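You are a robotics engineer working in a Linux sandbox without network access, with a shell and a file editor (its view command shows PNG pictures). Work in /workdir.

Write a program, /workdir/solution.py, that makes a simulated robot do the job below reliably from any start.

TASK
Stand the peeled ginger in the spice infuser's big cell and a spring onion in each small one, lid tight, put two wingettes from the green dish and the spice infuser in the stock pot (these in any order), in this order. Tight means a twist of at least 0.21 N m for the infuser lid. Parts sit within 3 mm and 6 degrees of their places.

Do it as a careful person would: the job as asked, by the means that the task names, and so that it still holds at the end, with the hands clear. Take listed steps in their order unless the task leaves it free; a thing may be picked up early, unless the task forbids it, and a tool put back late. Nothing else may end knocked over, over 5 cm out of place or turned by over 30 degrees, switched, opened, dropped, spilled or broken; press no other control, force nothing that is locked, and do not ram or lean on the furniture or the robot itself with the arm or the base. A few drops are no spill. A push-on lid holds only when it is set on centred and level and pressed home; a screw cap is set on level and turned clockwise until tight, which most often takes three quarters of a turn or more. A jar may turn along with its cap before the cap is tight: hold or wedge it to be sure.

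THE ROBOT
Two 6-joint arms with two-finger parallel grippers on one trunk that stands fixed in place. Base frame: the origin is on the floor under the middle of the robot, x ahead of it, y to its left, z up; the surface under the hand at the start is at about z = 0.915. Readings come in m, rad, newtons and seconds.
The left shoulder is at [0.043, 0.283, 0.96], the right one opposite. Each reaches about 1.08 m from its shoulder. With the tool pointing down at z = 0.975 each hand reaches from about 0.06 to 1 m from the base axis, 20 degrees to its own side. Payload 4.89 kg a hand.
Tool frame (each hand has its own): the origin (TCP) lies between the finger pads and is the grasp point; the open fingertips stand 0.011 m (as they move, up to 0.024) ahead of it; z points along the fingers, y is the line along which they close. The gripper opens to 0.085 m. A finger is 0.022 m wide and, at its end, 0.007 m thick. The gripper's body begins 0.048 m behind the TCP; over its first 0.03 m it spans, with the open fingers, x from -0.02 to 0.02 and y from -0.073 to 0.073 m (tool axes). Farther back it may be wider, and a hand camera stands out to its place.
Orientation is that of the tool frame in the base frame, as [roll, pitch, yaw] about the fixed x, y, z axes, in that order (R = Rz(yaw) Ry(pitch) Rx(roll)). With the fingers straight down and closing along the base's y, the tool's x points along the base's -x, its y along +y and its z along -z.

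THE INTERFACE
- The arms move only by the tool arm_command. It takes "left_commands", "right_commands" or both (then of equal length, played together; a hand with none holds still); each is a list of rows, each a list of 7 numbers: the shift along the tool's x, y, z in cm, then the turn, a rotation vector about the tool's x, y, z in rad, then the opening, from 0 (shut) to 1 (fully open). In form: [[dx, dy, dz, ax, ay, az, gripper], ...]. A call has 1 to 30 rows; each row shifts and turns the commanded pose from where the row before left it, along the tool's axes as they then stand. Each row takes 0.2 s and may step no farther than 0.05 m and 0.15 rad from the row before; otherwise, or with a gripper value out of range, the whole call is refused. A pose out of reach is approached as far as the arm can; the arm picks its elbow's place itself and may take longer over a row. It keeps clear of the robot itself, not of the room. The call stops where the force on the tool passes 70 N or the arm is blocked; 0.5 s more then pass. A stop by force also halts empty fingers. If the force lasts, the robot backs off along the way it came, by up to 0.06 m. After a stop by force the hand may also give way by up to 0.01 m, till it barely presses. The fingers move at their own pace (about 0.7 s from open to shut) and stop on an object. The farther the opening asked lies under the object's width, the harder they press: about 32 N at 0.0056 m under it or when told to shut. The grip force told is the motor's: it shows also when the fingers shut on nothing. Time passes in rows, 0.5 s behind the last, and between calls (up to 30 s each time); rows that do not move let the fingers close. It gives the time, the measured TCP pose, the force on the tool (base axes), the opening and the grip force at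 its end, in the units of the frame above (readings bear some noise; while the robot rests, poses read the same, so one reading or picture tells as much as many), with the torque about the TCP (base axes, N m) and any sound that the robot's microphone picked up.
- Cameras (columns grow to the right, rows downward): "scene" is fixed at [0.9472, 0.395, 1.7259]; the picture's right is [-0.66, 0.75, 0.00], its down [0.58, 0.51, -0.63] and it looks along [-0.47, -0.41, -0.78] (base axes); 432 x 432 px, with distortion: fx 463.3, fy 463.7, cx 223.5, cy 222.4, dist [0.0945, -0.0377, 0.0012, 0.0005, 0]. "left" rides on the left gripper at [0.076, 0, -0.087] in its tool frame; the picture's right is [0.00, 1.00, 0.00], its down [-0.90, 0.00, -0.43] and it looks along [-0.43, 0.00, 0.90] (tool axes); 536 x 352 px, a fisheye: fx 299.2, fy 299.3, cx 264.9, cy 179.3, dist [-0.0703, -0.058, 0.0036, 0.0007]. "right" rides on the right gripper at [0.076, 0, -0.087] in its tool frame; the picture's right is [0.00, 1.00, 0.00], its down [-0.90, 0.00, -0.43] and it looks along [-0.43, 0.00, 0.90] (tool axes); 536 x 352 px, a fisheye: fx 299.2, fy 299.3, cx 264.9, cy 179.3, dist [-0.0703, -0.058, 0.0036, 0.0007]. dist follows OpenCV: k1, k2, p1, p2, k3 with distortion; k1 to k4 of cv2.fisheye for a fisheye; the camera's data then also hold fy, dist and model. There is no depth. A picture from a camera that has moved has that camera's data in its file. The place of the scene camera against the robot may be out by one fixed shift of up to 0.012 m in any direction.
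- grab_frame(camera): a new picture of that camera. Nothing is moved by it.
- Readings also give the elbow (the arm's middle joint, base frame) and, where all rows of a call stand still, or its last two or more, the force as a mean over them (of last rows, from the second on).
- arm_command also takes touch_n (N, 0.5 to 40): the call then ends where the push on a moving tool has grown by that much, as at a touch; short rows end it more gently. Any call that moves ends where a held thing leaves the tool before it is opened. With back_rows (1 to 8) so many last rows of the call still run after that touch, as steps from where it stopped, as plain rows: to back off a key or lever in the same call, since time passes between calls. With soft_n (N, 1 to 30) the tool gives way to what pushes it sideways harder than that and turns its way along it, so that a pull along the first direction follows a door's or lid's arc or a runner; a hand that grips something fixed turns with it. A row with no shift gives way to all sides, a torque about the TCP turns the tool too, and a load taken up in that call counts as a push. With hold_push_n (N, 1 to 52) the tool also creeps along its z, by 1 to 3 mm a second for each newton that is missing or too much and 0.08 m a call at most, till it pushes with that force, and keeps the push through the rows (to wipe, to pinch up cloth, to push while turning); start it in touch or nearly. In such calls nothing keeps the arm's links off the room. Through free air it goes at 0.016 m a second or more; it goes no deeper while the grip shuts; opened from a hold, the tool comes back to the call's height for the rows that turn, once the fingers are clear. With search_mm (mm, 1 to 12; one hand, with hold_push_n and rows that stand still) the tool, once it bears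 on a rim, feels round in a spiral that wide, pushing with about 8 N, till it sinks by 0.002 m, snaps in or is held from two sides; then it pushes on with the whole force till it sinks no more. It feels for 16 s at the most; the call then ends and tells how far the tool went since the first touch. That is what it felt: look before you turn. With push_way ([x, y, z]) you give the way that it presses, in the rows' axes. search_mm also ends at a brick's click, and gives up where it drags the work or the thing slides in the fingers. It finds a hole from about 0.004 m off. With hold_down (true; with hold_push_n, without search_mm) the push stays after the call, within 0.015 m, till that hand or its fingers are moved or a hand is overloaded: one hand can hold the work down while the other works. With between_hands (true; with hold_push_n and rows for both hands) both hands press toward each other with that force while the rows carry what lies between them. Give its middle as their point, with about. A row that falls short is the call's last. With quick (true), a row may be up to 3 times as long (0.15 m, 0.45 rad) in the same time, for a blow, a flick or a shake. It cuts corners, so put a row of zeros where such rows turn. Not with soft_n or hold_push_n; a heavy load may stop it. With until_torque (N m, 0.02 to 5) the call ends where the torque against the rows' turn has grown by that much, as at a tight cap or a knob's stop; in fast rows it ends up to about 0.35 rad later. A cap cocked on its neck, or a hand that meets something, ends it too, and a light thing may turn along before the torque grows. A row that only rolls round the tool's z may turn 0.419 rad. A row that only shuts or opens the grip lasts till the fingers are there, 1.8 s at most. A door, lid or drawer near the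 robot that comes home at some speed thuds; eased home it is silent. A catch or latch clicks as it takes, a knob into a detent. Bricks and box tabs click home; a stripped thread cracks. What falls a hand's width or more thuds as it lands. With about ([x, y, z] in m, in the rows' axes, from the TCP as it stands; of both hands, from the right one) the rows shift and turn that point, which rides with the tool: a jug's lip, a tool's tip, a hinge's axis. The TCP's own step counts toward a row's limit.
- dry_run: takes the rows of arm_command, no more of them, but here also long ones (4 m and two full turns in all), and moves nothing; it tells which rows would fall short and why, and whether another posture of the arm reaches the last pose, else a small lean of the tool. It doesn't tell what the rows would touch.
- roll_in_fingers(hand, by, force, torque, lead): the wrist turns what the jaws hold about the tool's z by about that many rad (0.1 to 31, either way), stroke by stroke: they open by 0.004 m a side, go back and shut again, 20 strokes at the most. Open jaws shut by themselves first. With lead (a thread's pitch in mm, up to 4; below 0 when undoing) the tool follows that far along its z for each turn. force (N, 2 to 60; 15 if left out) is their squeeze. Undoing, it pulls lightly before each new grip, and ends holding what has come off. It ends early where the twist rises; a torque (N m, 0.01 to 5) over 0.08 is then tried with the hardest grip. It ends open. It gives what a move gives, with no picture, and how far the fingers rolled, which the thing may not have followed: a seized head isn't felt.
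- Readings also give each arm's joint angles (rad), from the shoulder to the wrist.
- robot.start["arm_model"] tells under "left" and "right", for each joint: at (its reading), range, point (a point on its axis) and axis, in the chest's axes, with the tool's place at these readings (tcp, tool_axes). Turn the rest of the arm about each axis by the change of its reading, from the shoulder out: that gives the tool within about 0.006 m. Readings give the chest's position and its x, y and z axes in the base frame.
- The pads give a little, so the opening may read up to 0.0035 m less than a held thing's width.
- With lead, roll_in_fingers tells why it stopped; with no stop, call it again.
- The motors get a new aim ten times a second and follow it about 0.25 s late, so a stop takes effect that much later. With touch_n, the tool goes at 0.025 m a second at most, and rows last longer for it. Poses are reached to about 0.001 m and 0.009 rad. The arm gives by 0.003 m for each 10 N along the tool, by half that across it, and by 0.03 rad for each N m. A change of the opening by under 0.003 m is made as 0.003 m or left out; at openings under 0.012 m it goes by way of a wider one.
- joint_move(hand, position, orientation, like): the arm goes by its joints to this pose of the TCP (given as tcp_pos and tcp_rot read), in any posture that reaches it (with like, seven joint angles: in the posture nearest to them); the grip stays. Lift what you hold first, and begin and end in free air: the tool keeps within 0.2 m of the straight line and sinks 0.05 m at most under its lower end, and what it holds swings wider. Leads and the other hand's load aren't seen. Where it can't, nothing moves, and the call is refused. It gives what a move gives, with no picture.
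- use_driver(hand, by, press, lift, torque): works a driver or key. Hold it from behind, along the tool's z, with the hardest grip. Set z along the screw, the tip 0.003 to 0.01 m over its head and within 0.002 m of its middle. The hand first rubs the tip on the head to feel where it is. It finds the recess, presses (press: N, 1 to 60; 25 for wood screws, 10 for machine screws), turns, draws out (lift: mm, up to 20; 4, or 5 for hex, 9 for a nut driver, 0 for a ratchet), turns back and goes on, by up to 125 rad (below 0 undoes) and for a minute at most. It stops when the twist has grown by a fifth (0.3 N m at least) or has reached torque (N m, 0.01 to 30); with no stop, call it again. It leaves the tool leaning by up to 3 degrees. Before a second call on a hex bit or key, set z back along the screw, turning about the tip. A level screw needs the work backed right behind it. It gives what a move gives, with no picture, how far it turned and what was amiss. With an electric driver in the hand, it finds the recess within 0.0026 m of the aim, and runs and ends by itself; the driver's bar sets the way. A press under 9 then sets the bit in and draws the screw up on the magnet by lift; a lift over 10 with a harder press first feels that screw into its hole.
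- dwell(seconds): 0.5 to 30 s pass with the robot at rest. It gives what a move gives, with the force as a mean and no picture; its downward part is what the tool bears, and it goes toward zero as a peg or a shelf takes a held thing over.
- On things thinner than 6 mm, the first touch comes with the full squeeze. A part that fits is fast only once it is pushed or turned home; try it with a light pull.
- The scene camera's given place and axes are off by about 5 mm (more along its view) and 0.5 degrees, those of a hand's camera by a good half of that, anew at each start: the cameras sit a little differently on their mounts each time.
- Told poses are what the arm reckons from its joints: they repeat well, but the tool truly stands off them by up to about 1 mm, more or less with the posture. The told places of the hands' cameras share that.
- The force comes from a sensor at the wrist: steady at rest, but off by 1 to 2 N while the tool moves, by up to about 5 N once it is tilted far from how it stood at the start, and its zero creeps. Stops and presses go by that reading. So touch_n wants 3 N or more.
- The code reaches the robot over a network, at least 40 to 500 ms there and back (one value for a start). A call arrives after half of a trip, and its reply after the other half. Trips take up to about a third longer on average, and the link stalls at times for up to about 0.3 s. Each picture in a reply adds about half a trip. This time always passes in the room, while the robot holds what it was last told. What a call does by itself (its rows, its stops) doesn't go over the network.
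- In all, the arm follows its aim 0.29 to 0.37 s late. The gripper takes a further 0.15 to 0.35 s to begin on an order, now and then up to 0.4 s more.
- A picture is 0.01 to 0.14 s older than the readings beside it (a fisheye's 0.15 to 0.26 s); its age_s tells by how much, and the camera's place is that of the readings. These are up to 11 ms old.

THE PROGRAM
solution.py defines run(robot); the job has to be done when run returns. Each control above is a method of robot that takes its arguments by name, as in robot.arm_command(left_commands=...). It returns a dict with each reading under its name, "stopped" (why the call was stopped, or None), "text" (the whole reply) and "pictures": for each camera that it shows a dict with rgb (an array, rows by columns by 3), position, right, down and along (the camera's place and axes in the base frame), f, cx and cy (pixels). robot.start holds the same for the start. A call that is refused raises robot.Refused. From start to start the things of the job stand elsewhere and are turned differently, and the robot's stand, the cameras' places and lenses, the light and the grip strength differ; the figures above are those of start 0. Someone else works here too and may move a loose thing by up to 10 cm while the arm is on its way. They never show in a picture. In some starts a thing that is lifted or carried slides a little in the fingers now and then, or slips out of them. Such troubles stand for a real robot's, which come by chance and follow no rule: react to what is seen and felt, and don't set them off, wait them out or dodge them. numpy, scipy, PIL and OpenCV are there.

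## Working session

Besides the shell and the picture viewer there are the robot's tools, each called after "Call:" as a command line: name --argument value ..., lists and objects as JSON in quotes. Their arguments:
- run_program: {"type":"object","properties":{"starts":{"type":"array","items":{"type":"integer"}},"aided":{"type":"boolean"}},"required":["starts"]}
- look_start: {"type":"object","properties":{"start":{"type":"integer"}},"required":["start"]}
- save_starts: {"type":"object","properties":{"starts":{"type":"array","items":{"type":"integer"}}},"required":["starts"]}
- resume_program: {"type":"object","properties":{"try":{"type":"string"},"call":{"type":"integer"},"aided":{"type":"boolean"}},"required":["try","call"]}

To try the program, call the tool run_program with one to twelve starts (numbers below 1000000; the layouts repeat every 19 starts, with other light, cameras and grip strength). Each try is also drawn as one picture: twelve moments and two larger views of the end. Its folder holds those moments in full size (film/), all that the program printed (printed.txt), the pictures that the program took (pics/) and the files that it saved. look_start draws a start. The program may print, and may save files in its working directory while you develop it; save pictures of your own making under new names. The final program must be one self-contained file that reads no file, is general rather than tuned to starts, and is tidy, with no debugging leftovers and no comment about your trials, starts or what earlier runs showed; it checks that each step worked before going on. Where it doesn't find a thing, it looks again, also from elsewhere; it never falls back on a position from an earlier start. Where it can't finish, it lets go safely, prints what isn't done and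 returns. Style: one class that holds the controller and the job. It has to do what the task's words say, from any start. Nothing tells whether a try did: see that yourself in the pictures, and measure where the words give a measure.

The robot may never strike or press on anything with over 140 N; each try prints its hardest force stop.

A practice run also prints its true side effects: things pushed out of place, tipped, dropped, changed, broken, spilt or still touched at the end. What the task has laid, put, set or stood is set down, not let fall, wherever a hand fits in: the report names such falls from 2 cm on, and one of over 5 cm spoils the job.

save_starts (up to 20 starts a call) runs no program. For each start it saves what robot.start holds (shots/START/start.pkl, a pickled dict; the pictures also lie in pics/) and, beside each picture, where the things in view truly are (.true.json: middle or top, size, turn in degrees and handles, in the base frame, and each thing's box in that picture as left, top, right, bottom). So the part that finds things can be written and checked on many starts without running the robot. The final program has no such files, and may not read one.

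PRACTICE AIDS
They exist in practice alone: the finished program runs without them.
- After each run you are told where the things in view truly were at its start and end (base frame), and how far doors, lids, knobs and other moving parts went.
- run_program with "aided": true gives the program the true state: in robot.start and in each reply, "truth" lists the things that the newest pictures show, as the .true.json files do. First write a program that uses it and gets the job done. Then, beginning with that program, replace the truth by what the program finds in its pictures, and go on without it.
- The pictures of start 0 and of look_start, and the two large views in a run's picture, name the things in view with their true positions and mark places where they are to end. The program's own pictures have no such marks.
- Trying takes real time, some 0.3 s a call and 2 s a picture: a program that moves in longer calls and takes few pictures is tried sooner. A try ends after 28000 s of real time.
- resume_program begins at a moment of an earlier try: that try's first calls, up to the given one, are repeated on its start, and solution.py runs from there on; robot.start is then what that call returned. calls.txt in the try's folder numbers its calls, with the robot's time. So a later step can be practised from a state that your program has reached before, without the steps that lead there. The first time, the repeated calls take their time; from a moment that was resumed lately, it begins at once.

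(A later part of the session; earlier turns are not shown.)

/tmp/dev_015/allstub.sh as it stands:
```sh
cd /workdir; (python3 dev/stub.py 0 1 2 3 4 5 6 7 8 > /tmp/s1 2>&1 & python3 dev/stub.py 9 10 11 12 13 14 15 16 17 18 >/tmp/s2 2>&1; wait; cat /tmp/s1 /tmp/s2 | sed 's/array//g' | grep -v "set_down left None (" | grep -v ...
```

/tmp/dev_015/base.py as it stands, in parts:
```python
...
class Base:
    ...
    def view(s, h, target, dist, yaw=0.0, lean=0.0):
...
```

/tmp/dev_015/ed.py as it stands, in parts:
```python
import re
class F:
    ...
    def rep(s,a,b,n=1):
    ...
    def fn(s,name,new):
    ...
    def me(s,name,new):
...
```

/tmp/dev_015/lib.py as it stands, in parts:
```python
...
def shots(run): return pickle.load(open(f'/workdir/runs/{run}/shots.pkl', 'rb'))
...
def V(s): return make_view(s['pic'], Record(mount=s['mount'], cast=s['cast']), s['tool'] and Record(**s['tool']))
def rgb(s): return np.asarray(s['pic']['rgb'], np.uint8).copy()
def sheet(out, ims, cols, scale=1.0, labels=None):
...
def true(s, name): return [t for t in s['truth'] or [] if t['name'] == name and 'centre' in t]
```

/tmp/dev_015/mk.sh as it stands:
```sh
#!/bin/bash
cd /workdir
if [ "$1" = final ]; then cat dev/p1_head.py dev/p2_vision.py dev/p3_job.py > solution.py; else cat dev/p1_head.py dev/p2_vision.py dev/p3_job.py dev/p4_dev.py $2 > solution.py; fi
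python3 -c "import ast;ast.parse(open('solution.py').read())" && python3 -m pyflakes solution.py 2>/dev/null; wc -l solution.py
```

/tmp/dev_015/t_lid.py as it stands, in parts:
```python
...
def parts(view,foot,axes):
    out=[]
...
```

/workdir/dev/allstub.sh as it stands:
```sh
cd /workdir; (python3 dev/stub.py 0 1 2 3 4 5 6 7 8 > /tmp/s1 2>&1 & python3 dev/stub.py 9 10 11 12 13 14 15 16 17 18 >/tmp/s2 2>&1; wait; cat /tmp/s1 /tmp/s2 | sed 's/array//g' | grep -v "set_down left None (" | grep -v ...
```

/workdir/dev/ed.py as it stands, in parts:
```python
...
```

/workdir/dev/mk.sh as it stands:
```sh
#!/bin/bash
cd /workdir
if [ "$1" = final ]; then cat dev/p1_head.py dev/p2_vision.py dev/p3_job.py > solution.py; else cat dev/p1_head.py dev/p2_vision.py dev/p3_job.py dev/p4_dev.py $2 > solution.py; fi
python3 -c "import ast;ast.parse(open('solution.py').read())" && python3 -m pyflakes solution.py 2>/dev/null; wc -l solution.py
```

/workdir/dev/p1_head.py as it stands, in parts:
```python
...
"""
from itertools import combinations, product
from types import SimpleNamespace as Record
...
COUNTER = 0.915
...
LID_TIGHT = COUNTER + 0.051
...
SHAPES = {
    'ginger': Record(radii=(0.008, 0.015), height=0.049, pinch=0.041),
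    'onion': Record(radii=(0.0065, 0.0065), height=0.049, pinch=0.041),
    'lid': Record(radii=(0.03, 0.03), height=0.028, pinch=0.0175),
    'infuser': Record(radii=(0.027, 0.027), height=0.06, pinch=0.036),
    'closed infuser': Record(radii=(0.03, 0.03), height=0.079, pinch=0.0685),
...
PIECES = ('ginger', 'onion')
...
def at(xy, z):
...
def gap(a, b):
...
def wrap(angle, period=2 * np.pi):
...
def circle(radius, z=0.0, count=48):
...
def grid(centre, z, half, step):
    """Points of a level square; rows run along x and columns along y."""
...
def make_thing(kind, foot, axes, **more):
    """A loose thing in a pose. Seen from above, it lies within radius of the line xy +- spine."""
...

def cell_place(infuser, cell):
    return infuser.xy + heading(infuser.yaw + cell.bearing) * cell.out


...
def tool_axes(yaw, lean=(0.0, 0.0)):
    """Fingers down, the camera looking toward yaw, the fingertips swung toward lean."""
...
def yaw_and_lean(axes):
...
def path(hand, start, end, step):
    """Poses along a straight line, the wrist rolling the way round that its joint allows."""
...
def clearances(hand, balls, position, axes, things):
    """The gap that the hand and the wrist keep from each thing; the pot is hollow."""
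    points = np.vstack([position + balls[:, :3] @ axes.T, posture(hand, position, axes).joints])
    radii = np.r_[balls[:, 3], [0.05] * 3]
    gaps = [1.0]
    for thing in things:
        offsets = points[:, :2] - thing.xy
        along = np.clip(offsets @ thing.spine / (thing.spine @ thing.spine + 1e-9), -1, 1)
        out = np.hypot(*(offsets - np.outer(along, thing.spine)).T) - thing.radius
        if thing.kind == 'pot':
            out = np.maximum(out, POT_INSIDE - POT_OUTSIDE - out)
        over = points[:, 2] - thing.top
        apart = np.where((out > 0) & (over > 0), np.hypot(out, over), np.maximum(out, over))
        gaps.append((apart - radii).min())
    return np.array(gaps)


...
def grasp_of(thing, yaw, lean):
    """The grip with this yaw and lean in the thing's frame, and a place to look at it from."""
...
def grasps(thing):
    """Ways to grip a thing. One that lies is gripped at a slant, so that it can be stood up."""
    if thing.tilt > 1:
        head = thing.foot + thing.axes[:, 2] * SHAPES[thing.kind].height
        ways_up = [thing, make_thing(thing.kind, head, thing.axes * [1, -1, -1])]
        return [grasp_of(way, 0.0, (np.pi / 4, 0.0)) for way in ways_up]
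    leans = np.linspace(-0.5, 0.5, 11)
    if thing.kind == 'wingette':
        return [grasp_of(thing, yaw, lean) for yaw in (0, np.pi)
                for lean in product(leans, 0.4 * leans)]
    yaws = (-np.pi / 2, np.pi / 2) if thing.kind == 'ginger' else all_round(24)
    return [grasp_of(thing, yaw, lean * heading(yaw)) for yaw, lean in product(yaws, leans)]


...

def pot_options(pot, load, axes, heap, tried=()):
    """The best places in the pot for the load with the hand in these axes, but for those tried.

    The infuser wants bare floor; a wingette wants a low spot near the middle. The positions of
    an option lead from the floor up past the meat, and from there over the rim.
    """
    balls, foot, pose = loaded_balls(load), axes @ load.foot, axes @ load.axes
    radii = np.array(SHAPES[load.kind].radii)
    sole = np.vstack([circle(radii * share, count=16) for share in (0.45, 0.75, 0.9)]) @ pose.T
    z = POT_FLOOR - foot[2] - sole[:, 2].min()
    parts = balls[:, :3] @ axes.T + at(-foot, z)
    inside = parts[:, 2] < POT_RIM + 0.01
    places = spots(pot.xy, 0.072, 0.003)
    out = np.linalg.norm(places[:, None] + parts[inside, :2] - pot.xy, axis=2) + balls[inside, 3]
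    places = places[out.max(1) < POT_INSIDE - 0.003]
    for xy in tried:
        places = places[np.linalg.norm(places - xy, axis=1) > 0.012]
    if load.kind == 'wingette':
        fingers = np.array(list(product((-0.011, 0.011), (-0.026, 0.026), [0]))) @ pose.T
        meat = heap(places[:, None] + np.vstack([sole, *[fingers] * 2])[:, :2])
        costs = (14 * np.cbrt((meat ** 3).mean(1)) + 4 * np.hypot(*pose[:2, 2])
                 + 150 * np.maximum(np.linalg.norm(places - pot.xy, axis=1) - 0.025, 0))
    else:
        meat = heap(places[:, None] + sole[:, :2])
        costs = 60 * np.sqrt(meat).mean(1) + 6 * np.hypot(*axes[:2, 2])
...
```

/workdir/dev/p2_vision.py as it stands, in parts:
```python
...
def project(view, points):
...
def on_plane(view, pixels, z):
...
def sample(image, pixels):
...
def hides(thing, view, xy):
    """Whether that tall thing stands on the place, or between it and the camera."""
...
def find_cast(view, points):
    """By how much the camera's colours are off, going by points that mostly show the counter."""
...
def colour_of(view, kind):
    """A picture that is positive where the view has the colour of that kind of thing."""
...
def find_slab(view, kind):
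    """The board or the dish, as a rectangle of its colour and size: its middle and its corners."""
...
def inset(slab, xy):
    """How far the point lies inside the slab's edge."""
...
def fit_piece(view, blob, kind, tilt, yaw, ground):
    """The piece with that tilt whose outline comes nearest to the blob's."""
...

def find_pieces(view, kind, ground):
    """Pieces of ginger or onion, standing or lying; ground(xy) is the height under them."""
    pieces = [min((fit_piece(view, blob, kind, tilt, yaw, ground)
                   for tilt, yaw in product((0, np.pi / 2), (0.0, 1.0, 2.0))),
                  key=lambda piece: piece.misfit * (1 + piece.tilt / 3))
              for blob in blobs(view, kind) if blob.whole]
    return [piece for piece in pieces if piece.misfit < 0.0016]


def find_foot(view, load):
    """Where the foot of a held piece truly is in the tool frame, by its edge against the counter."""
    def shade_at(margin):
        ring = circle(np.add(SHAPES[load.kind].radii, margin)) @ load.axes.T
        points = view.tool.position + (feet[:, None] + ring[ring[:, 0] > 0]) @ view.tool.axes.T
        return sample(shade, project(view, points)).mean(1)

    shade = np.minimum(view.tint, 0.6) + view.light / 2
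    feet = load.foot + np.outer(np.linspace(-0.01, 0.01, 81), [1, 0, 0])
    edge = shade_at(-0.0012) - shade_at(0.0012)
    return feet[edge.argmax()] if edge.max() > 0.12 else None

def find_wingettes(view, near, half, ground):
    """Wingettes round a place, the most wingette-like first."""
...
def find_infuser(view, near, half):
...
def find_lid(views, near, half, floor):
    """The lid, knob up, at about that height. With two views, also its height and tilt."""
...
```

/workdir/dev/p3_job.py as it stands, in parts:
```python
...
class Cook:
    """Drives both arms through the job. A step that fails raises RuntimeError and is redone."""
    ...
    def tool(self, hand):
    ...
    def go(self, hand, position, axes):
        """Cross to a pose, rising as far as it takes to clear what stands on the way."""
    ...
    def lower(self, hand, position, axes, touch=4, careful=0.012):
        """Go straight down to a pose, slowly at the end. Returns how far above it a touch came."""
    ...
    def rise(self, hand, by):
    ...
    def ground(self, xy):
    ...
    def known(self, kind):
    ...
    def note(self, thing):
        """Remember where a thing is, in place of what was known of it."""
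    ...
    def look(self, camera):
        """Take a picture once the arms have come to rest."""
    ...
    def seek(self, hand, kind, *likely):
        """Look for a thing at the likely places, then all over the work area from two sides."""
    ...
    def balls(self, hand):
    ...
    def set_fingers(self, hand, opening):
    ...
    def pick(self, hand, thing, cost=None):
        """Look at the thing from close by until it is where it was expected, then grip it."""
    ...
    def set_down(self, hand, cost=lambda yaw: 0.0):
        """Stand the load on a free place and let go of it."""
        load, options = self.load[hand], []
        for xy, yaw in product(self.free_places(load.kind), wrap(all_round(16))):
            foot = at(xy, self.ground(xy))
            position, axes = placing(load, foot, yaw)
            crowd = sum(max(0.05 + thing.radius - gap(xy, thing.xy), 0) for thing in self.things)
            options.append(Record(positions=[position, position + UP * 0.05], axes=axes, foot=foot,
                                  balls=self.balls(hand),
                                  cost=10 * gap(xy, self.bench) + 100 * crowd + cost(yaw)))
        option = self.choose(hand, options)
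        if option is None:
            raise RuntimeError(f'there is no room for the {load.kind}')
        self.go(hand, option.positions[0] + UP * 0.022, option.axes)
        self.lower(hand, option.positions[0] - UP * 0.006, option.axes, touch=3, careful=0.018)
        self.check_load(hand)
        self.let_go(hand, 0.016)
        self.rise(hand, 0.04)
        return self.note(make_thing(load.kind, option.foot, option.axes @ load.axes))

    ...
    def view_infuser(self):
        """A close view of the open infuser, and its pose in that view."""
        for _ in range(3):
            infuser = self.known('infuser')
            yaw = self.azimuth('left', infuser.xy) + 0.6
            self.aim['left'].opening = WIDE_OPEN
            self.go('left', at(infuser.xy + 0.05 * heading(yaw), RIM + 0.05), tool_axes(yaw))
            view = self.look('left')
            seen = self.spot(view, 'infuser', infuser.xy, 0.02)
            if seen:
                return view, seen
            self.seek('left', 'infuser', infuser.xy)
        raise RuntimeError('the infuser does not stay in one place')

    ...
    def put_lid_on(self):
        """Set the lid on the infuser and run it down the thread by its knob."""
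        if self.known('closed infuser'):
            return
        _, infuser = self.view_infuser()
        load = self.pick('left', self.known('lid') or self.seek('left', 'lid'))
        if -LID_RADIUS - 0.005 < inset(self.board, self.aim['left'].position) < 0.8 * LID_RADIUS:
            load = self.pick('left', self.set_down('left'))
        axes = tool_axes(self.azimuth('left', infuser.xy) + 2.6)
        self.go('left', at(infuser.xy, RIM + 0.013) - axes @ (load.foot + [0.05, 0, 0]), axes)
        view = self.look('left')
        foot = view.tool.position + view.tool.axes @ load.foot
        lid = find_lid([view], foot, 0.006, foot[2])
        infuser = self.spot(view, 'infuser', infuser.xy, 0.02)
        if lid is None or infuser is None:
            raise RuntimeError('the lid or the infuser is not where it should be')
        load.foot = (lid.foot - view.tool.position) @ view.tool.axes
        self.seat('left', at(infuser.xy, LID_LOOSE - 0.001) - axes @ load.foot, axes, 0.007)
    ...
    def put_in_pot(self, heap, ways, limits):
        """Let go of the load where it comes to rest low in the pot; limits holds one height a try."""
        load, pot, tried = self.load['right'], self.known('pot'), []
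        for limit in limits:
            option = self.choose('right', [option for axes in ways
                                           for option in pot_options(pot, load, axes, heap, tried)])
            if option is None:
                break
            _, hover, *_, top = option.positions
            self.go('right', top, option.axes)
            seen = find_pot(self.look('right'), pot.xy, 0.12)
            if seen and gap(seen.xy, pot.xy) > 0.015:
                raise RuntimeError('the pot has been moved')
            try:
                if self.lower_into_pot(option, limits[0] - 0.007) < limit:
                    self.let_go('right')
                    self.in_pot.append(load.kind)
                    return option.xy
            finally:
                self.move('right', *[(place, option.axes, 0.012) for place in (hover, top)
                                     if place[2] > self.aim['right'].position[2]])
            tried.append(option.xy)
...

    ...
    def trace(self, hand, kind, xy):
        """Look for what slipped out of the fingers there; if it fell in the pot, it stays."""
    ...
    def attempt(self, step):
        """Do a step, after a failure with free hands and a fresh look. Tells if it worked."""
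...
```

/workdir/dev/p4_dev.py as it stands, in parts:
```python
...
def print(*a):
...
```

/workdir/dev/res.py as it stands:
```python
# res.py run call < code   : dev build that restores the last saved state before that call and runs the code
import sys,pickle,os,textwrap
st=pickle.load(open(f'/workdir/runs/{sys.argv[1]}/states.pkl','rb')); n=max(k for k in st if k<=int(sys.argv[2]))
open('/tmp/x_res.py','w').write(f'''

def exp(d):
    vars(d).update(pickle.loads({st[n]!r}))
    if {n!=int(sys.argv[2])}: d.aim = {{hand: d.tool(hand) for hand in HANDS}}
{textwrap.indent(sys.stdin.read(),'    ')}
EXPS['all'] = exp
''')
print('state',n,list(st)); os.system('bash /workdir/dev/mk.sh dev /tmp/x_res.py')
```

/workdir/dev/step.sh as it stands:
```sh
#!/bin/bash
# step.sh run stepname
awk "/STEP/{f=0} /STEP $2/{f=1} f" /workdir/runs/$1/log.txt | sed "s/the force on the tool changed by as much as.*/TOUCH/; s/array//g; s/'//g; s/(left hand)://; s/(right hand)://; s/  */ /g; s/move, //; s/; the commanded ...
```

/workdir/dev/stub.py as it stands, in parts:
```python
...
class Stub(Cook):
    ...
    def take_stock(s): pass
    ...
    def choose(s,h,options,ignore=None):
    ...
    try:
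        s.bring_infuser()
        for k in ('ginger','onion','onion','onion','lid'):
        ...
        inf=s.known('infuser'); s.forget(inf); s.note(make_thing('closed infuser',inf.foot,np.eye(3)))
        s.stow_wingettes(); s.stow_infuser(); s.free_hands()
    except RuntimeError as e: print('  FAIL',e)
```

View /tmp/s.png

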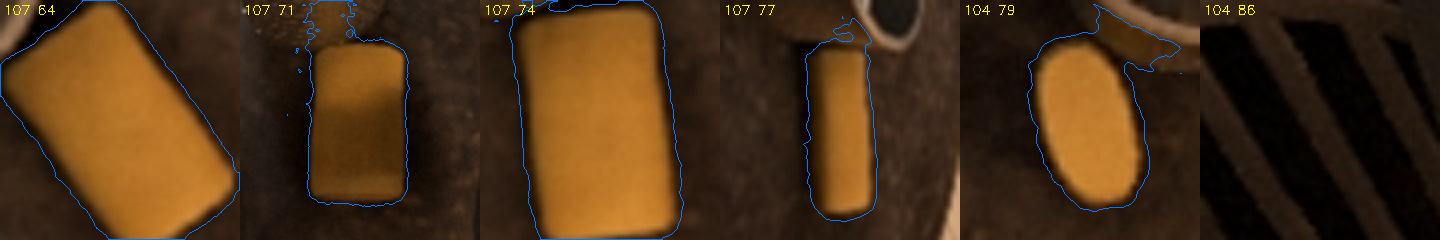

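```bash
cd /workdir && cat > /tmp/e.py <<'EOF'
exec(open('dev/ed.py').read())
with F(1) as f:
    f.rep("height=0.049, pinch=0.041","height=0.049, pinch=0.034",2)
    f.rep('''def cell_place(''','''def upended(thing):
    """The same thing with its head taken for its foot."""
    head = thing.foot + thing.axes[:, 2] * SHAPES[thing.kind].height
    return make_thing(thing.kind, head, thing.axes * [1, -1, -1])


def outside(thing, points):
    """How far the points lie outside the thing, as seen from above."""
    offsets = points[..., :2] - thing.xy
    along = np.clip(offsets @ thing.spine / (thing.spine @ thing.spine + 1e-9), -1, 1)
    return np.linalg.norm(offsets - along[..., None] * thing.spine, axis=-1) - thing.radius


def cell_place(''')
    f.rep('''        offsets = points[:, :2] - thing.xy
        along = np.clip(offsets @ thing.spine / (thing.spine @ thing.spine + 1e-9), -1, 1)
        out = np.hypot(*(offsets - np.outer(along, thing.spine)).T) - thing.radius
''','''        out = outside(thing, points)
''')
    f.rep('''        head = thing.foot + thing.axes[:, 2] * SHAPES[thing.kind].height
        ways_up = [thing, make_thing(thing.kind, head, thing.axes * [1, -1, -1])]
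        return [grasp_of(way, 0.0, (np.pi / 4, 0.0)) for way in ways_up]
    leans = np.linspace(-0.5, 0.5, 11)
''','''        right, wrong = [grasp_of(way, 0.0, (np.pi / 4, 0.0)) for way in (thing, upended(thing))]
        wrong.cost += 5 * (thing.kind == 'onion')
        return [right, wrong]
    leans = np.arange(-7, 8) / 10 if thing.kind == 'closed infuser' else np.arange(-5, 6) / 10
''')
    f.rep('''def pot_options(pot, load, axes, heap, tried=()):''','''def pot_options(pot, load, axes, heap, standing=None, tried=()):''')
    f.rep('''    The infuser wants bare floor; a wingette wants a low spot near the middle. The positions of
    an option lead from the floor up past the meat, and from there over the rim.
''','''    The infuser wants bare floor; a wingette wants a low spot near the middle, clear of the
    standing infuser. An option's positions lead from the floor up past the meat and over the rim.
''')
    f.rep('''    for xy in tried:
''','''    if standing:
        low = parts[:, 2] - 0.7 * balls[:, 3] < standing.top
        apart = outside(standing, places[:, None] + parts[low, :2]) - balls[low, 3]
        places = places[apart.min(1) > 0.003]
    for xy in tried:
''')
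with F(2) as f:
    f.fn('blobs','''
def blobs(view, kind, strictness):
    """Whole patches of that colour, each with its middle and its extent in 32 directions."""
    score = np.minimum(colour_of(view, kind) - strictness, view.clear - 0.1)
    mask = cv2.morphologyEx(np.uint8(cv2.resize(score, None, fx=2, fy=2) > 0), cv2.MORPH_OPEN,
                            cv2.getStructuringElement(cv2.MORPH_ELLIPSE, (7, 7)))
    ways = circle(1, count=32)[:, :2]
    well_clear = ndimage.minimum_filter(view.clear, 3, mode='constant')
    for edge in cv2.findContours(mask, cv2.RETR_EXTERNAL, cv2.CHAIN_APPROX_NONE)[0]:
        pixels = edge[:, 0] / 2 - 0.25
        if cv2.contourArea(edge) > 120 and sample(well_clear, pixels).min() > 0.5:
            yield Record(middle=pixels.mean(0), ways=ways, extent=(pixels @ ways.T).max(0))
''')
    f.fn('find_pieces','''
def find_pieces(view, kind, ground):
    """Pieces of ginger or onion, standing or lying; ground(xy) is the height under them.

    Ever stricter tests of colour part a piece from its mirror image in the steel.
    """
    pieces = []
    for blob in (blob for level in (0, 0.12, 0.24, 0.36) for blob in blobs(view, kind, level)):
        middles = [at(piece.xy, (piece.foot[2] + piece.top) / 2) for piece in pieces]
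        if any(gap(on_plane(view, blob.middle, middle[2])[0], middle) < 0.02 for middle in middles):
            continue
        piece = min((fit_piece(view, blob, kind, tilt, yaw, ground)
                     for tilt, yaw in product((0, np.pi / 2), (0.0, 1.0, 2.0))),
                    key=lambda piece: piece.misfit * (1 + piece.tilt / 3))
        if piece.misfit < 0.0016:
            ends = piece.foot + np.outer([0.1, 0.9], piece.axes[:, 2]) * SHAPES[kind].height
            foot, head = sample(view.tint, project(view, ends))
            pieces.append(upended(piece) if piece.tilt > 1 and foot > head else piece)
    return pieces
''')
with F(3) as f:
    f.rep('''            crowd = sum(max(0.05 + thing.radius - gap(xy, thing.xy), 0) for thing in self.things)
''','''            crowd = sum(max(0.075 - outside(thing, xy), 0) for thing in self.things)
''')
    f.me('bring_infuser','''
    def shift_infuser(self, infuser):
        """Stand the infuser on the free counter, where both hands can get at it."""
        azimuth = self.azimuth('left', self.bench)

        def unturnable(grasp):
            roll = wrap(yaw_and_lean(grasp.axes)[0] - grasp.thing.yaw - azimuth)
            return max(abs(roll) - 2.6, 0)

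        self.pick('left', infuser, unturnable)
        self.set_down('left', cost=abs)

    def bring_infuser(self):
        self.take_stock()
        self.shift_infuser(self.seek('left', 'infuser', *self.rings))
''')
    f.rep('''        """A close view of the open infuser, and its pose in that view."""
        for _ in range(3):
''','''        """A close view of the open infuser and its pose; it is first moved out of any crowd."""
        infuser = self.known('infuser') or self.seek('left', 'infuser', self.bench)
        if any(outside(thing, infuser.xy) < 0.06 for thing in self.things if thing is not infuser):
            self.shift_infuser(infuser)
        for _ in range(3):
''')
    f.rep("(load.foot + [0.05, 0, 0])","(load.foot + [0.062, 0, 0])")
    f.rep('''            option = self.choose('right', [option for axes in ways
                                           for option in pot_options(pot, load, axes, heap, tried)])
''','''            options = [pot_options(pot, load, axes, heap, standing, tried) for axes in ways]
            option = self.choose('right', list(chain(*options)))
''')
    f.rep('''        load, pot, tried = self.load['right'], self.known('pot'), []
''','''        load, pot, standing = self.load['right'], self.known('pot'), self.known('closed infuser')
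        tried = []
''')
with F(1) as f: f.rep("import combinations,","import chain, combinations,")
EOF
python3 /tmp/e.py; sed -i 's/s.stow_wingettes(); s.stow_infuser();/s.stow_infuser(); s.stow_wingettes();/' dev/stub.py; sed -n 1,42p dev/stub.py | cut -c1-190; cat > dev/t_piece.py <<'EOF'
exec(open('/workdir/dev/lib.py').read())
N={'ginger':'peeled ginger piece','onion':'spring onion piece'}; n=0; E=[]
for d in sorted(sum([glob.glob('runs/%s*'%a) for a in sys.argv[1:]],[])):
    st=pickle.load(open(d+'/states.pkl','rb')); me=Record(**pickle.loads(st[max(st)]))
    for s in shots(os.path.basename(d)):
        if s['cam']!='left' or s['load'] or not any(k in s['tag'] for k in ('take_stock','pick/fill','seek','trace')) or s['n']>125: continue
        v=V(s); I=true(s,'spice infuser')
        for k in N:
            F=[p for p in find_pieces(v,k,lambda xy:Cook.ground(me,xy)) if not(I and gap(p.xy,I[0]['centre'])<0.03)]; T=true(s,N[k])
            for p in F:
                e=min([gap(p.xy,t['centre']) for t in T]+[1]); E.append(e)
                if e>0.006: print('FALSE',d[5:],s['n'],k,p.xy,round(p.tilt),round(e,3))
            for t in T:
                if t['centre'][2]<0.941 and sample(v.clear,project(v,np.array(t['centre'])))>0.9 and not any(gap(p.xy,t['centre'])<0.008 for p in F): print('miss',d[5:],s['n'],k)
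print(len(E),np.percentile(E,[50,90]))
EOF
python3 dev/t_piece.py 018 | head -40
```

```text
import sys,json,time,pickle,inspect
exec(open('/workdir/dev/p1_head.py').read()+open('/workdir/dev/p2_vision.py').read()+open('/workdir/dev/p3_job.py').read())
np.set_printoptions(precision=3,suppress=True,linewidth=200,legacy='1.25')
S=pickle.load(open('/workdir/runs/013_start2/shots.pkl','rb'))
p=[p for p in S if 'view_pot' in p['tag']][0]
pv=make_view(p['pic'],Record(mount=p['mount'],cast=p['cast']),Record(**p['tool'])); ppot=find_pot(pv,(0.68,-0.267),0.05); HEAP=heap_in_pot(pv,ppot)
def heap_in_pot(view,pot): return lambda xy: HEAP(xy[...,:2]-pot.xy+ppot.xy)

def layout(i):
    T=[t for j in (i,i+19) for c in ('scene','left','right') for t in json.load(open(f'/workdir/shots/{j}/pics/000_{c}.true.json'))['things'] if 'centre' in t]
    L={}
    for t in T:
        l=L.setdefault(t['name'],[])
        if all(gap(t['centre'],u['centre'])>0.01 for u in l): l.append(t)
    return L
def slab(xy,a,b): return Record(xy=np.array(xy[:2]),corners=np.float32(np.array(xy[:2])+np.array([[a,b],[-a,b],[-a,-b],[a,-b]])/2))
class Stub(Cook):
    def __init__(s,i):
        st=pickle.load(open(f'/workdir/shots/{i}/start.pkl','rb')); s.aim=None; super().__init__(Record(start=st,Refused=KeyError))
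        L=layout(i); W=np.mean([t['centre'] for t in L['wingette']],0)[:2]
        pot=np.array(L['stock pot'][0]['centre'][:2]) if 'stock pot' in L else np.round((W-[0.03,0.433]-[0.68,-0.217])/0.05)*0.05+[0.68,-0.217]
        s.dish=slab(W,0.135,0.125); s.board=slab(L['small white board'][0]['centre'] if 'small white board' in L else W-[0.15,0.043],0.13,0.18)
        s.things=[Record(kind='pot',xy=pot,spine=np.zeros(2),radius=0.13,top=POT_RIM),Record(kind='canister',xy=pot+[0.109,0.294],spine=np.zeros(2),radius=0.048,top=CANISTER_TOP)]
        for n,k in (('spice infuser','infuser'),('peeled ginger piece','ginger'),('spring onion piece','onion'),('infuser lid','lid'),('wingette','wingette')):
            for t in L[n]: s.note(make_thing(k,at(t['centre'],s.ground(t['centre'])),turned(UP*np.radians(t['yaw']))))
        s.bench=np.array([min(pot[0]-0.31,s.board.xy[0]-0.18),0.0]); s.rings=[]; s.last=None
    def tool(s,h): return s.aim[h] if s.aim else super().tool(h)
    def look(s,c): return None
    def balance(s,*a): pass
    def forget(s,t): s.last=t; super().forget(t)
    def spot(s,v,kind,near,half):
        if s.last is not None and s.last.kind==kind and gap(s.last.xy,near)<1e-6: return s.note(s.last)
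        return s.known(kind)
    def holds(s,*a): return True
    def take_stock(s): pass
    def grip(s,h,w,**k): s.aim[h].opening=w
    def view_pot(s):
        s.look_at('right', at(s.known('pot').xy, POT_FLOOR), 0.41); return None,s.known('pot')
    def play(s,h,poses,**o):
        fs=[f.function for f in inspect.stack()[2:5]]
        st=[posture(h,*p) for p in poses]; m=max(a.stretch for a in st); r=max(abs(a.roll) for a in st)
        th=[t for t in s.things if not(fs[:2]==['lower','pick'] and t is s.last)]
FALSE 018_start100 72 ginger [ 0.3602 -0.0388] 2 0.058
FALSE 018_start104 56 onion [0.9118 0.2181] 2 0.171
FALSE 018_start104 56 onion [0.931 0.162] 2 0.157
miss 018_start104 79 ginger
FALSE 018_start104 86 onion [0.8638 0.2434] 2 0.161
miss 018_start104 96 ginger
miss 018_start104 120 ginger
FALSE 018_start107 77 onion [0.873  0.2375] 2 0.16
FALSE 018_start107 80 onion [0.7916 0.1053] 0 0.006
FALSE 018_start107 83 ginger [0.514 0.043] 0 0.013
miss 018_start107 83 ginger
FALSE 018_start107 92 onion [0.7916 0.1053] 0 0.006
miss 018_start107 95 ginger
FALSE 018_start107 125 onion [0.8723 0.2359] 2 0.158
FALSE 018_start109 38 onion [0.603  0.0347] 0 0.008
FALSE 018_start109 38 onion [0.6708 0.0387] 0 0.008
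FALSE 018_start109 41 onion [0.8869 0.191 ] 2 0.262
FALSE 018_start109 58 onion [0.6688 0.0377] 0 0.008
FALSE 018_start109 86 onion [0.6766 0.0459] 0 0.008
FALSE 018_start99 38 onion [0.6656 0.192 ] 2 0.16
FALSE 018_start99 70 ginger [ 0.3172 -0.0382] 2 0.056
226 [0.0019 0.0048]
```

```bash
cd /workdir && cat > /tmp/e.py <<'EOF'
exec(open('dev/ed.py').read())
with F(3) as f:
    f.me('spot','''
    def believable(self, thing, view):
        """Whether a find is neither a part of another known thing nor meat from beyond the pot."""
        if any(hides(other, view, thing.xy) for other in self.things
               if other.kind in ('pot', 'canister', 'infuser')):
            return False
        if thing.kind == 'wingette':
            return gap(thing.xy, self.dish.xy) < gap(self.known('pot').xy, self.dish.xy)
        return inset(self.dish, thing.xy) < -0.008

    def spot(self, view, kind, near, half):
        """Note the things of that kind round a place in the view, and return the nearest."""
        if kind in PIECES:
            found = [piece for piece in find_pieces(view, kind, self.ground)
                     if gap(piece.xy, near) < half + 0.08 and self.believable(piece, view)]
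        elif kind == 'wingette':
            found = [wingette for wingette in find_wingettes(view, near, half, self.ground)
                     if self.believable(wingette, view)]
        elif kind == 'infuser':
            found = [find_infuser(view, near, half)]
        elif kind == 'lid':
            found = [find_lid([view], near, half, self.ground(near))]
        else:
            lid = find_lid([view], near, half, LID_TIGHT)
            found = [lid and make_thing(kind, at(lid.xy, COUNTER), np.eye(3))]
        found = [self.note(thing) for thing in reversed(found) if thing]
        return min((thing for thing in found if gap(thing.xy, near) < 1.5 * half),
                   key=lambda thing: gap(thing.xy, near), default=None)
''')
EOF
python3 /tmp/e.py; sed -i 's/^def heap_in_pot(view,pot)/find_pot=find_lid=lambda *a: None\ndef heap_in_pot(view,pot)/' dev/stub.py; bash dev/allstub.sh 2>&1 | grep -v "set_down\|not seen" | sed 's/array//g; s/[(),]//g; s/  */ /g; s/ None//' | awk '/^[0-9]/{printf "\n%s",$1} /stow_inf|FAIL|CLEAR|REACH|Error/{printf " | %s",$0} /put_in_pot|plan_grasp/{ if ($(NF-1)>3) printf " %s:%s", substr($1,1,2) substr($3,1,3), $(NF-1)}' | cut -c1-200
```

```text
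0 pu[-0:7.0 pu[0.:3.66
1 pu[-0:7.0 pu[0.:3.66
2 pu[-0:7.0 pu[0.:3.66
3 pu[-0:7.0 pu[0.:3.66
4 pu[-0:7.0 pu[0.:3.66
5 pu[-0:7.0 pu[0.:3.66
6 pu[0.:6.93 pu[-0:3.81
7 pu[-0:7.18 pu[0.:3.66
8 pu[-0:7.18 pu[0.:3.66
9 pu[0.:7.55 pu[-0:4.16 pu[-0:4.16
10 pu[-0:7.18 pu[0.:3.66
11 pu[0.:8.07 pu[-0:4.61 pu[-0:4.61
12 pu[0.:7.55 pu[-0:4.16 pu[-0:4.16
13 pu[-0:6.36 pu[0.:3.61
14 pu[-0:7.18 pu[0.:3.66
15 pu[-0:7.0 pu[0.:3.66
16 pu[0.:7.45 pu[-0:3.79 |  REACH left ['lower' 'pick' 'stow_wingettes'] 0.81 1.76 pu[-0:3.79
17 pu[-0:7.18 pu[0.:3.66
18 pu[-0:7.18 pu[0.:3.66
```

```bash
cd /workdir && python3 dev/stub.py 0 6 11 | grep "put_in\|^[0-9]" | sed 's/array//g; s/[(),]//g; s/  */ /g; s/ None//'; for r in 96 100 101; do bash dev/step.sh 018_start$r stow_infuser | grep -A9 "choose put_in" | cut -c1-130; done; python3 dev/rect_pot.py 4 0.7 018_start96:-1 018_start97:-1 018_start99:-1 018_start100:-1 018_start101:-1 018_start106:-1 018_start109:-1 018_start111:-1
```

```text
0 [ 0.68 -0.217]
 put_in_pot right [-0.067 0.014] -0.26 [-0.193 0.052] 'cost' 7.0 0.0s
 put_in_pot right [0.011 0. ] -0.35 [-0.18 -0. ] 'cost' 3.66 0.0s
 put_in_pot right [0.011 0. ] -0.35 [-0.18 -0. ] 'cost' 3.66 0.0s
6 [ 0.83 -0.217]
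 put_in_pot right [0.045 0.057] -2.36 [0.141 0.141] 'cost' 6.93 0.0s
 put_in_pot right [-0.006 0.001] -1.75 [0. 0.18] 'cost' 3.81 0.0s
 put_in_pot right [-0.006 0.001] -1.75 [0. 0.18] 'cost' 3.81 0.0s
11 [ 0.88 -0.117]
 put_in_pot right [0.041 0.053] -2.36 [0.283 0.283] 'cost' 8.07 0.0s
 put_in_pot right [-0.008 -0.007] -1.75 [0.18 0.18] 'cost' 4.61 0.0s
 put_in_pot right [-0.008 -0.007] -1.75 [0.18 0.18] 'cost' 4.61 0.0s
[165 389s] choose put_in_pot right [ .6614 -.3059 1.013 ] -.2617993877991495 [-.1932 .0518] cost 9.46 gap .0071 .0s
[170 407s] right [lower_into_pot] 27 {touch_n: 6} off [-.5 -1. 1.1] z 1.0741 F [.1 -.8 -1.2] w .0218 36.1 
[172 416s] right [lower] 36 {touch_n: 4} off [ .3 -.5 5.5] z 1.0135 F [-.6 -1.0 .9] w .0218 36.3 row 6 TOUCH
[173 417s] right [set_fingers] 1 {} off [ .3 -.4 . ] z 1.0135 F [-.7 -.5 .6] w .0339 .1 
[177 382s] choose put_in_pot right [ .6541 -.2399 1.0136] -.2617993877991495 [-.1932 .0518] cost 8.03 gap .0065 .0s
[181 397s] right [lower_into_pot] 27 {touch_n: 6} off [ .4 .6 -1.8] z 1.0718 F [-.3 -.5 -1.3] w .0215 20.3 
 GINGER 182 [-9. . -1. . . .] [.649 -.239 .953]
[183 405s] right [lower] 35 {touch_n: 4} off [ .4 -.2 5.4] z 1.014 F [-.3 -.2 .1] w .0215 20.8 row 4 TOUCH
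[184 406s] right [set_fingers] 1 {} off [ .3 -.1 . ] z 1.014 F [-.4 -.4 .0] w .0333 .0 
[169 368s] choose put_in_pot right [ .8808 -.166  1.0133] -2.356194490192346 [.1414 .1414] cost 7.26 gap .0038 .0s
[173 384s] right [lower_into_pot] 29 {touch_n: 6} off [ .2 .8 -.1] z 1.0732 F [.1 -.5 -1.4] w .0216 39.8 
[174 389s] right [lower] 35 {touch_n: 4} off [-.4 .4 24.7] z 1.033 F [.3 -.1 -1.3] w .0216 39.8 row 25 TOUCH
[175 395s] right [lower_into_pot put_in_pot] 26 {hold_push_n: 5} off [ 3.3 2.6 -19.8] z 1.0132 F [1.6 -1.4 3.7] w .0216 40.1 
[176 398s] right [set_fingers] 1 {} off [. . 1.1] z 1.0132 F [.4 -.1 -.1] w .034 .0 
```

View /tmp/s.png

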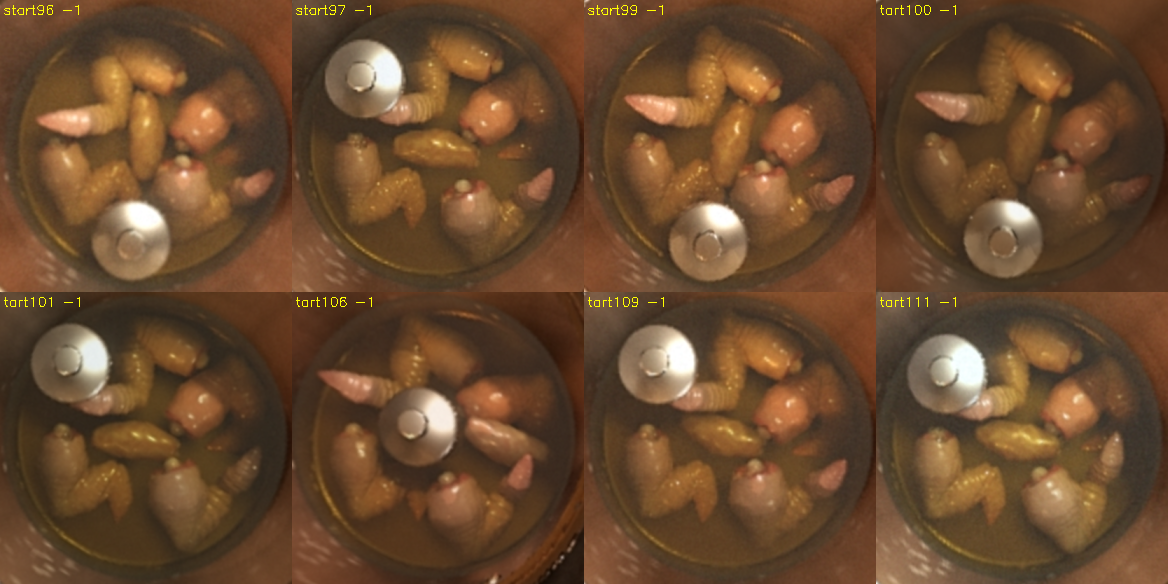

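```bash
cd /workdir && python3 dev/res.py 018_start107 61 <<'EOF'
d.things=[t for t in d.things if t.kind!='ginger']; d.trace('left','ginger',d.tool('left').position[:2])
print('EXP',d.attempt(d.fill_infuser))
lid=d.known('lid'); d.aim['left'].opening=0.046; d.go('left',at(lid.xy+[0.02,0],lid.top+0.053),tool_axes(0)); lid=d.spot(d.look('left'),'lid',lid.xy,0.02)
d.lower('left',at(lid.xy,0.9643),tool_axes(0)); d.set_fingers('left',0.0245); d.lower('left',at(lid.xy,0.95),tool_axes(0),touch=3); d.rise('left',0.04)
EOF
```

```text
1588 solution.py
state 50 [0, 10, 35, 50, 584]
```

Call:
resume_program --try "018_start107" --call 61 --aided true

```text
start 107: the program ran to its end; ended at 399 s after 122 calls; force stops 0; side effects: none; picture: runs/020_start107/film.png
truly, at the start (base frame, m): spice infuser middle [0.63, 0.045, 0.945], turned 166.0 degrees; peeled ginger piece middle [0.8, 0.155, 0.947], turned 0.0 degrees; spring onion piece middle [0.722, 0.157, 0.947], turned -90.0 degrees; spring onion piece middle [0.722, 0.107, 0.947], turned -90.0 degrees; spring onion piece middle [0.786, 0.103, 0.947], turned -90.0 degrees; infuser lid middle [0.76, 0.228, 0.937], turned -90.0 degrees; wingette middle [0.948, 0.214, 0.931], turned -87.0 degrees; wingette middle [0.884, 0.214, 0.931], turned -95.0 degrees; small white board middle [0.76, 0.175, 0.919], turned -90.0 degrees; trivet middle [0.82, 0.39, 0.924], turned -90.0 degrees
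truly, at the end (base frame, m): spice infuser middle [0.596, -0.031, 0.945], turned 0.0 degrees; peeled ginger piece middle [0.585, -0.031, 0.943], turned 178.0 degrees; spring onion piece middle [0.614, -0.031, 0.943], turned -98.0 degrees; spring onion piece middle [0.606, -0.017, 0.943], turned -25.0 degrees; infuser lid middle [0.76, 0.228, 0.937], turned -90.0 degrees; wingette middle [0.948, 0.214, 0.931], turned -87.0 degrees; wingette middle [0.884, 0.214, 0.931], turned -95.0 degrees; small white board middle [0.76, 0.175, 0.919], turned -90.0 degrees; green dish middle [0.916, 0.214, 0.921], turned -91.0 degrees; trivet middle [0.82, 0.39, 0.924], turned -90.0 degrees; red salt canister middle [0.989, 0.077, 0.989], turned -28.0 degrees; salt canister lid middle [0.989, 0.077, 1.06], turned -28.0 degrees; ginger root middle [1.02, 0.37, 0.929], turned -70.0 degrees; blue ceramic salt pig middle [1.095, 0.092, 0.996], turned -90.0 degrees; garlic bulb middle [1.02, 0.48, 0.941], turned -90.0 degrees; top left drawers drawer middle [0.648, 0.515, 0.784], slid to 0.0 (shut 0.0, open 0.475)
truly, parts that move: top pantry drawers pan drawer slides from 0 (shut) to 475 (open) mm: 0 at the start, 0 to 0 on the way, 0 at the end; pan cupboard door turns from 0 (shut) to 108 (open) degrees: 0 at the start, 0 to 0 on the way, 0 at the end; top left drawers drawer slides from 0 (shut) to 475 (open) mm: 0 at the start, 0 to 0 on the way, 0 at the end
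Trouble: stopped in row 8 (left hand): the held thing left the tool; the commanded pose is now the measured one.
Trouble: stopped in row 6 (left hand): the held thing left the tool; the commanded pose is now the measured one.
EXP True
```

```bash
cd /workdir && bash dev/step.sh 020_start107 fill_infuser | grep -v "spot inf\|plan_grasp\|cells" | (head -24; echo; tail -4)
```

```text
[3 129s] STEP fill_infuser
[7 140s] left [lower] 24 {touch_n: 4} off [ .3 -.2 .2] z .9713 F [-.2 -.3 .2] w .0784 .1 
[8 142s] left [set_fingers] 1 {} off [ .1 -. .5] z .9716 F [-.1 -.4 .2] w .0536 42.5 
[8 142s] choose set_down left [ .5975 -.03  .9716] 1.832595714594046 [. .] cost .44 gap .0554 .0s
[10 147s] left [lower] 14 {touch_n: 3} off [-.5 .1 6.5] z .9721 F [.2 .5 .8] w .0536 42.2 row 13 TOUCH
[11 149s] left [set_fingers] 1 {} off [-.4 .1 . ] z .9721 F [.5 -.1 .4] w .0696 .1 
[18 163s] spot ginger [.5237 .0444] yaw -67 tilt 1.57 {misfit: .0008} err [ 1.7 -.6] true z .923 yaw -167.0 tilt 90
[19 168s] left [lower] 21 {touch_n: 4} off [-.4 .1 . ] z .9413 F [1.3 -2.2 .8] w .0544 .1 
[20 171s] left [set_fingers] 1 {} off [-.3 .2 . ] z .9413 F [.9 -2.5 1.0] w .0292 20.1 
[20 171s] choose set_down left [.5206 .053  .9655] .39269908169872425 [.7256 .3006] cost .92 gap .0495 .0s
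[21 173s] left [go] 25 {} off [-5.8 13.7 -.1] z .9874 F [1.0 -2.1 .2] w .0252 .1 row 8 the held thing left the tool
Trouble: stopped in row 8 the held thing left the tool
[22 175s] left [set_fingers] 1 {} off [-.2 -.1 .1] z .9875 F [.9 -2.2 .2] w .0412 .1 
[26 180s] spot ginger [.5238 .0464] yaw -65 tilt 1.57 {misfit: .0009} err [1.8 .4] true z .923 yaw -166.0 tilt 90
[33 197s] spot ginger [.5239 .0458] yaw -66 tilt 1.57 {misfit: .0008} err [ 1.9 -.2] true z .923 yaw -166.0 tilt 90
[34 203s] left [lower] 20 {touch_n: 4} off [-.2 .6 -.5] z .9408 F [.9 -2.1 1.3] w .0544 .0 
[35 205s] left [set_fingers] 1 {} off [-.2 .5 -.4] z .9408 F [.8 -2.4 1.0] w .0292 20.5 
[35 205s] choose set_down left [.521  .0532 .9655] .39269908169872414 [.7256 .3006] cost .92 gap .0493 .0s
[36 207s] left [go] 25 {} off [-8.5 16.7 . ] z .9875 F [.5 -2.4 .2] w .0252 .0 row 6 the held thing left the tool
Trouble: stopped in row 6 the held thing left the tool
[37 208s] left [set_fingers] 1 {} off [ .2 . -.3] z .9872 F [.6 -2.2 .5] w .0412 .1 
[41 213s] spot ginger [.523  .0474] yaw -66 tilt 1.57 {misfit: .0008} err [2. .4] true z .923 yaw -165.0 tilt 90
[48 231s] spot ginger [.5233 .0466] yaw -66 tilt 1.57 {misfit: .0008} err [ 2.3 -.4] true z .923 yaw -165.0 tilt 90
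[49 237s] left [lower] 20 {touch_n: 4} off [ .2 -. -.1] z .9412 F [1.0 -2.2 1.0] w .0548 .1 

[116 387s] spot lid [.7615 .2294] yaw 0 {score: .4278} err [1.5 1.4] true z .937 yaw -90.0 tilt 0
[117 392s] left [lower] 19 {touch_n: 4} off [. .1 .8] z .9651 F [-.6 .2 .1] w .0456 .1 
[118 393s] left [set_fingers] 1 {} off [. .2 .7] z .9652 F [-.4 .5 -.1] w .0248 .0 
[119 395s] left [lower] 11 {touch_n: 3} off [-.1 .1 10.7] z .9607 F [.0 .6 1.6] w .0248 .0 row 8 TOUCH
```

```bash
cd /workdir && cat > dev/t_slab.py <<'EOF'
exec(open('/workdir/dev/lib.py').read())
ims=[];L=[]
for d in sorted(sum([glob.glob('runs/%s*'%a) for a in sys.argv[1:]],[])):
    S=shots(os.path.basename(d)); out=[]; bad=False
    for s in [s for s in S if s['tag'].startswith('view_board')][:3]:
        v=V(s); B=true(s,'small white board') or true(S[0],'small white board')
        c=find_cast(v,grid(B[0]['centre'],COUNTER,0.25,0.01)); v.warm-=c[0]; v.tint-=c[1]
        for k,n in (('board','small white board'),('dish','green dish')):
            f=find_slab(v,k); T=true(s,n); e=gap(f.xy,T[0]['centre']) if f and T else 1
            out.append(f"{k[0]} {e*1000:.0f} {f and round(f.score,2)}")
            if e>0.008 and len(ims)<6:
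                im=rgb(s); cv2.drawContours(im,cv2.findContours(np.uint8(colour_of(v,k)>0),cv2.RETR_LIST,cv2.CHAIN_APPROX_NONE)[0],-1,(0,120,255),1); ims.append(np.uint8(im*(0.5+0.5*v.clear[...,None]))); L.append(d[5:]+k)
    print(d[5:8]+'/'+d[14:],' '.join(out),end=' | ')
if ims: sheet('/tmp/s.png',ims,3,0.8,L)
EOF
python3 dev/t_slab.py 015 016 018 | sed 's/\(\.[0-9][0-9]\)[0-9]*/\1/g'
```

```text
015/19  | 015/20  | 015/22  | 015/23  | 015/24  | 015/25  | 015/27  | 015/28  | 015/29  | 015/30  | 015/31  | 015/34  | 016/22 b 5 0.79 d 4 0.58 | 016/25 b 4 0.74 d 5 0.58 | 016/26 b 5 0.68 d 4 0.6 | 016/27 b 1000 None d 1000 None b 3 0.74 d 1000 None b 3 0.55 d 1000 None | 016/28 b 6 0.72 d 2 0.57 | 016/3 b 3 0.78 d 3 0.48 b 1000 None d 1 0.68 b 1000 None d 1000 None | 016/31 b 3 0.8 d 2 0.59 | 016/33 b 1000 None d 1000 None b 1000 None d 1000 None b 1000 None d 1000 None | 016/36 b 4 0.74 d 5 0.64 | 016/37 b 5 0.79 d 4 0.66 b 1 0.8 d 1 0.69 b 1 0.8 d 1 0.7 | 018/100 b 1 0.77 d 2 0.69 | 018/101 b 4 0.74 d 1 0.59 | 018/104 b 3 0.67 d 6 0.59 b 1 0.68 d 2 0.7 b 0 0.68 d 2 0.69 | 018/106 b 2 0.7 d 3 0.56 b 3 0.79 d 1 0.68 b 2 0.77 d 1 0.67 | 018/107 b 3 0.8 d 2 0.57 b 1 0.76 d 2 0.68 b 1 0.77 d 2 0.68 | 018/109 b 21 0.46 d 5 0.55 | 018/111 b 3 0.75 d 5 0.59 | 018/96 b 4 0.71 d 3 0.69 | 018/97 b 5 0.75 d 5 0.54 | 018/99 b 3 0.8 d 3 0.52 | 
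```

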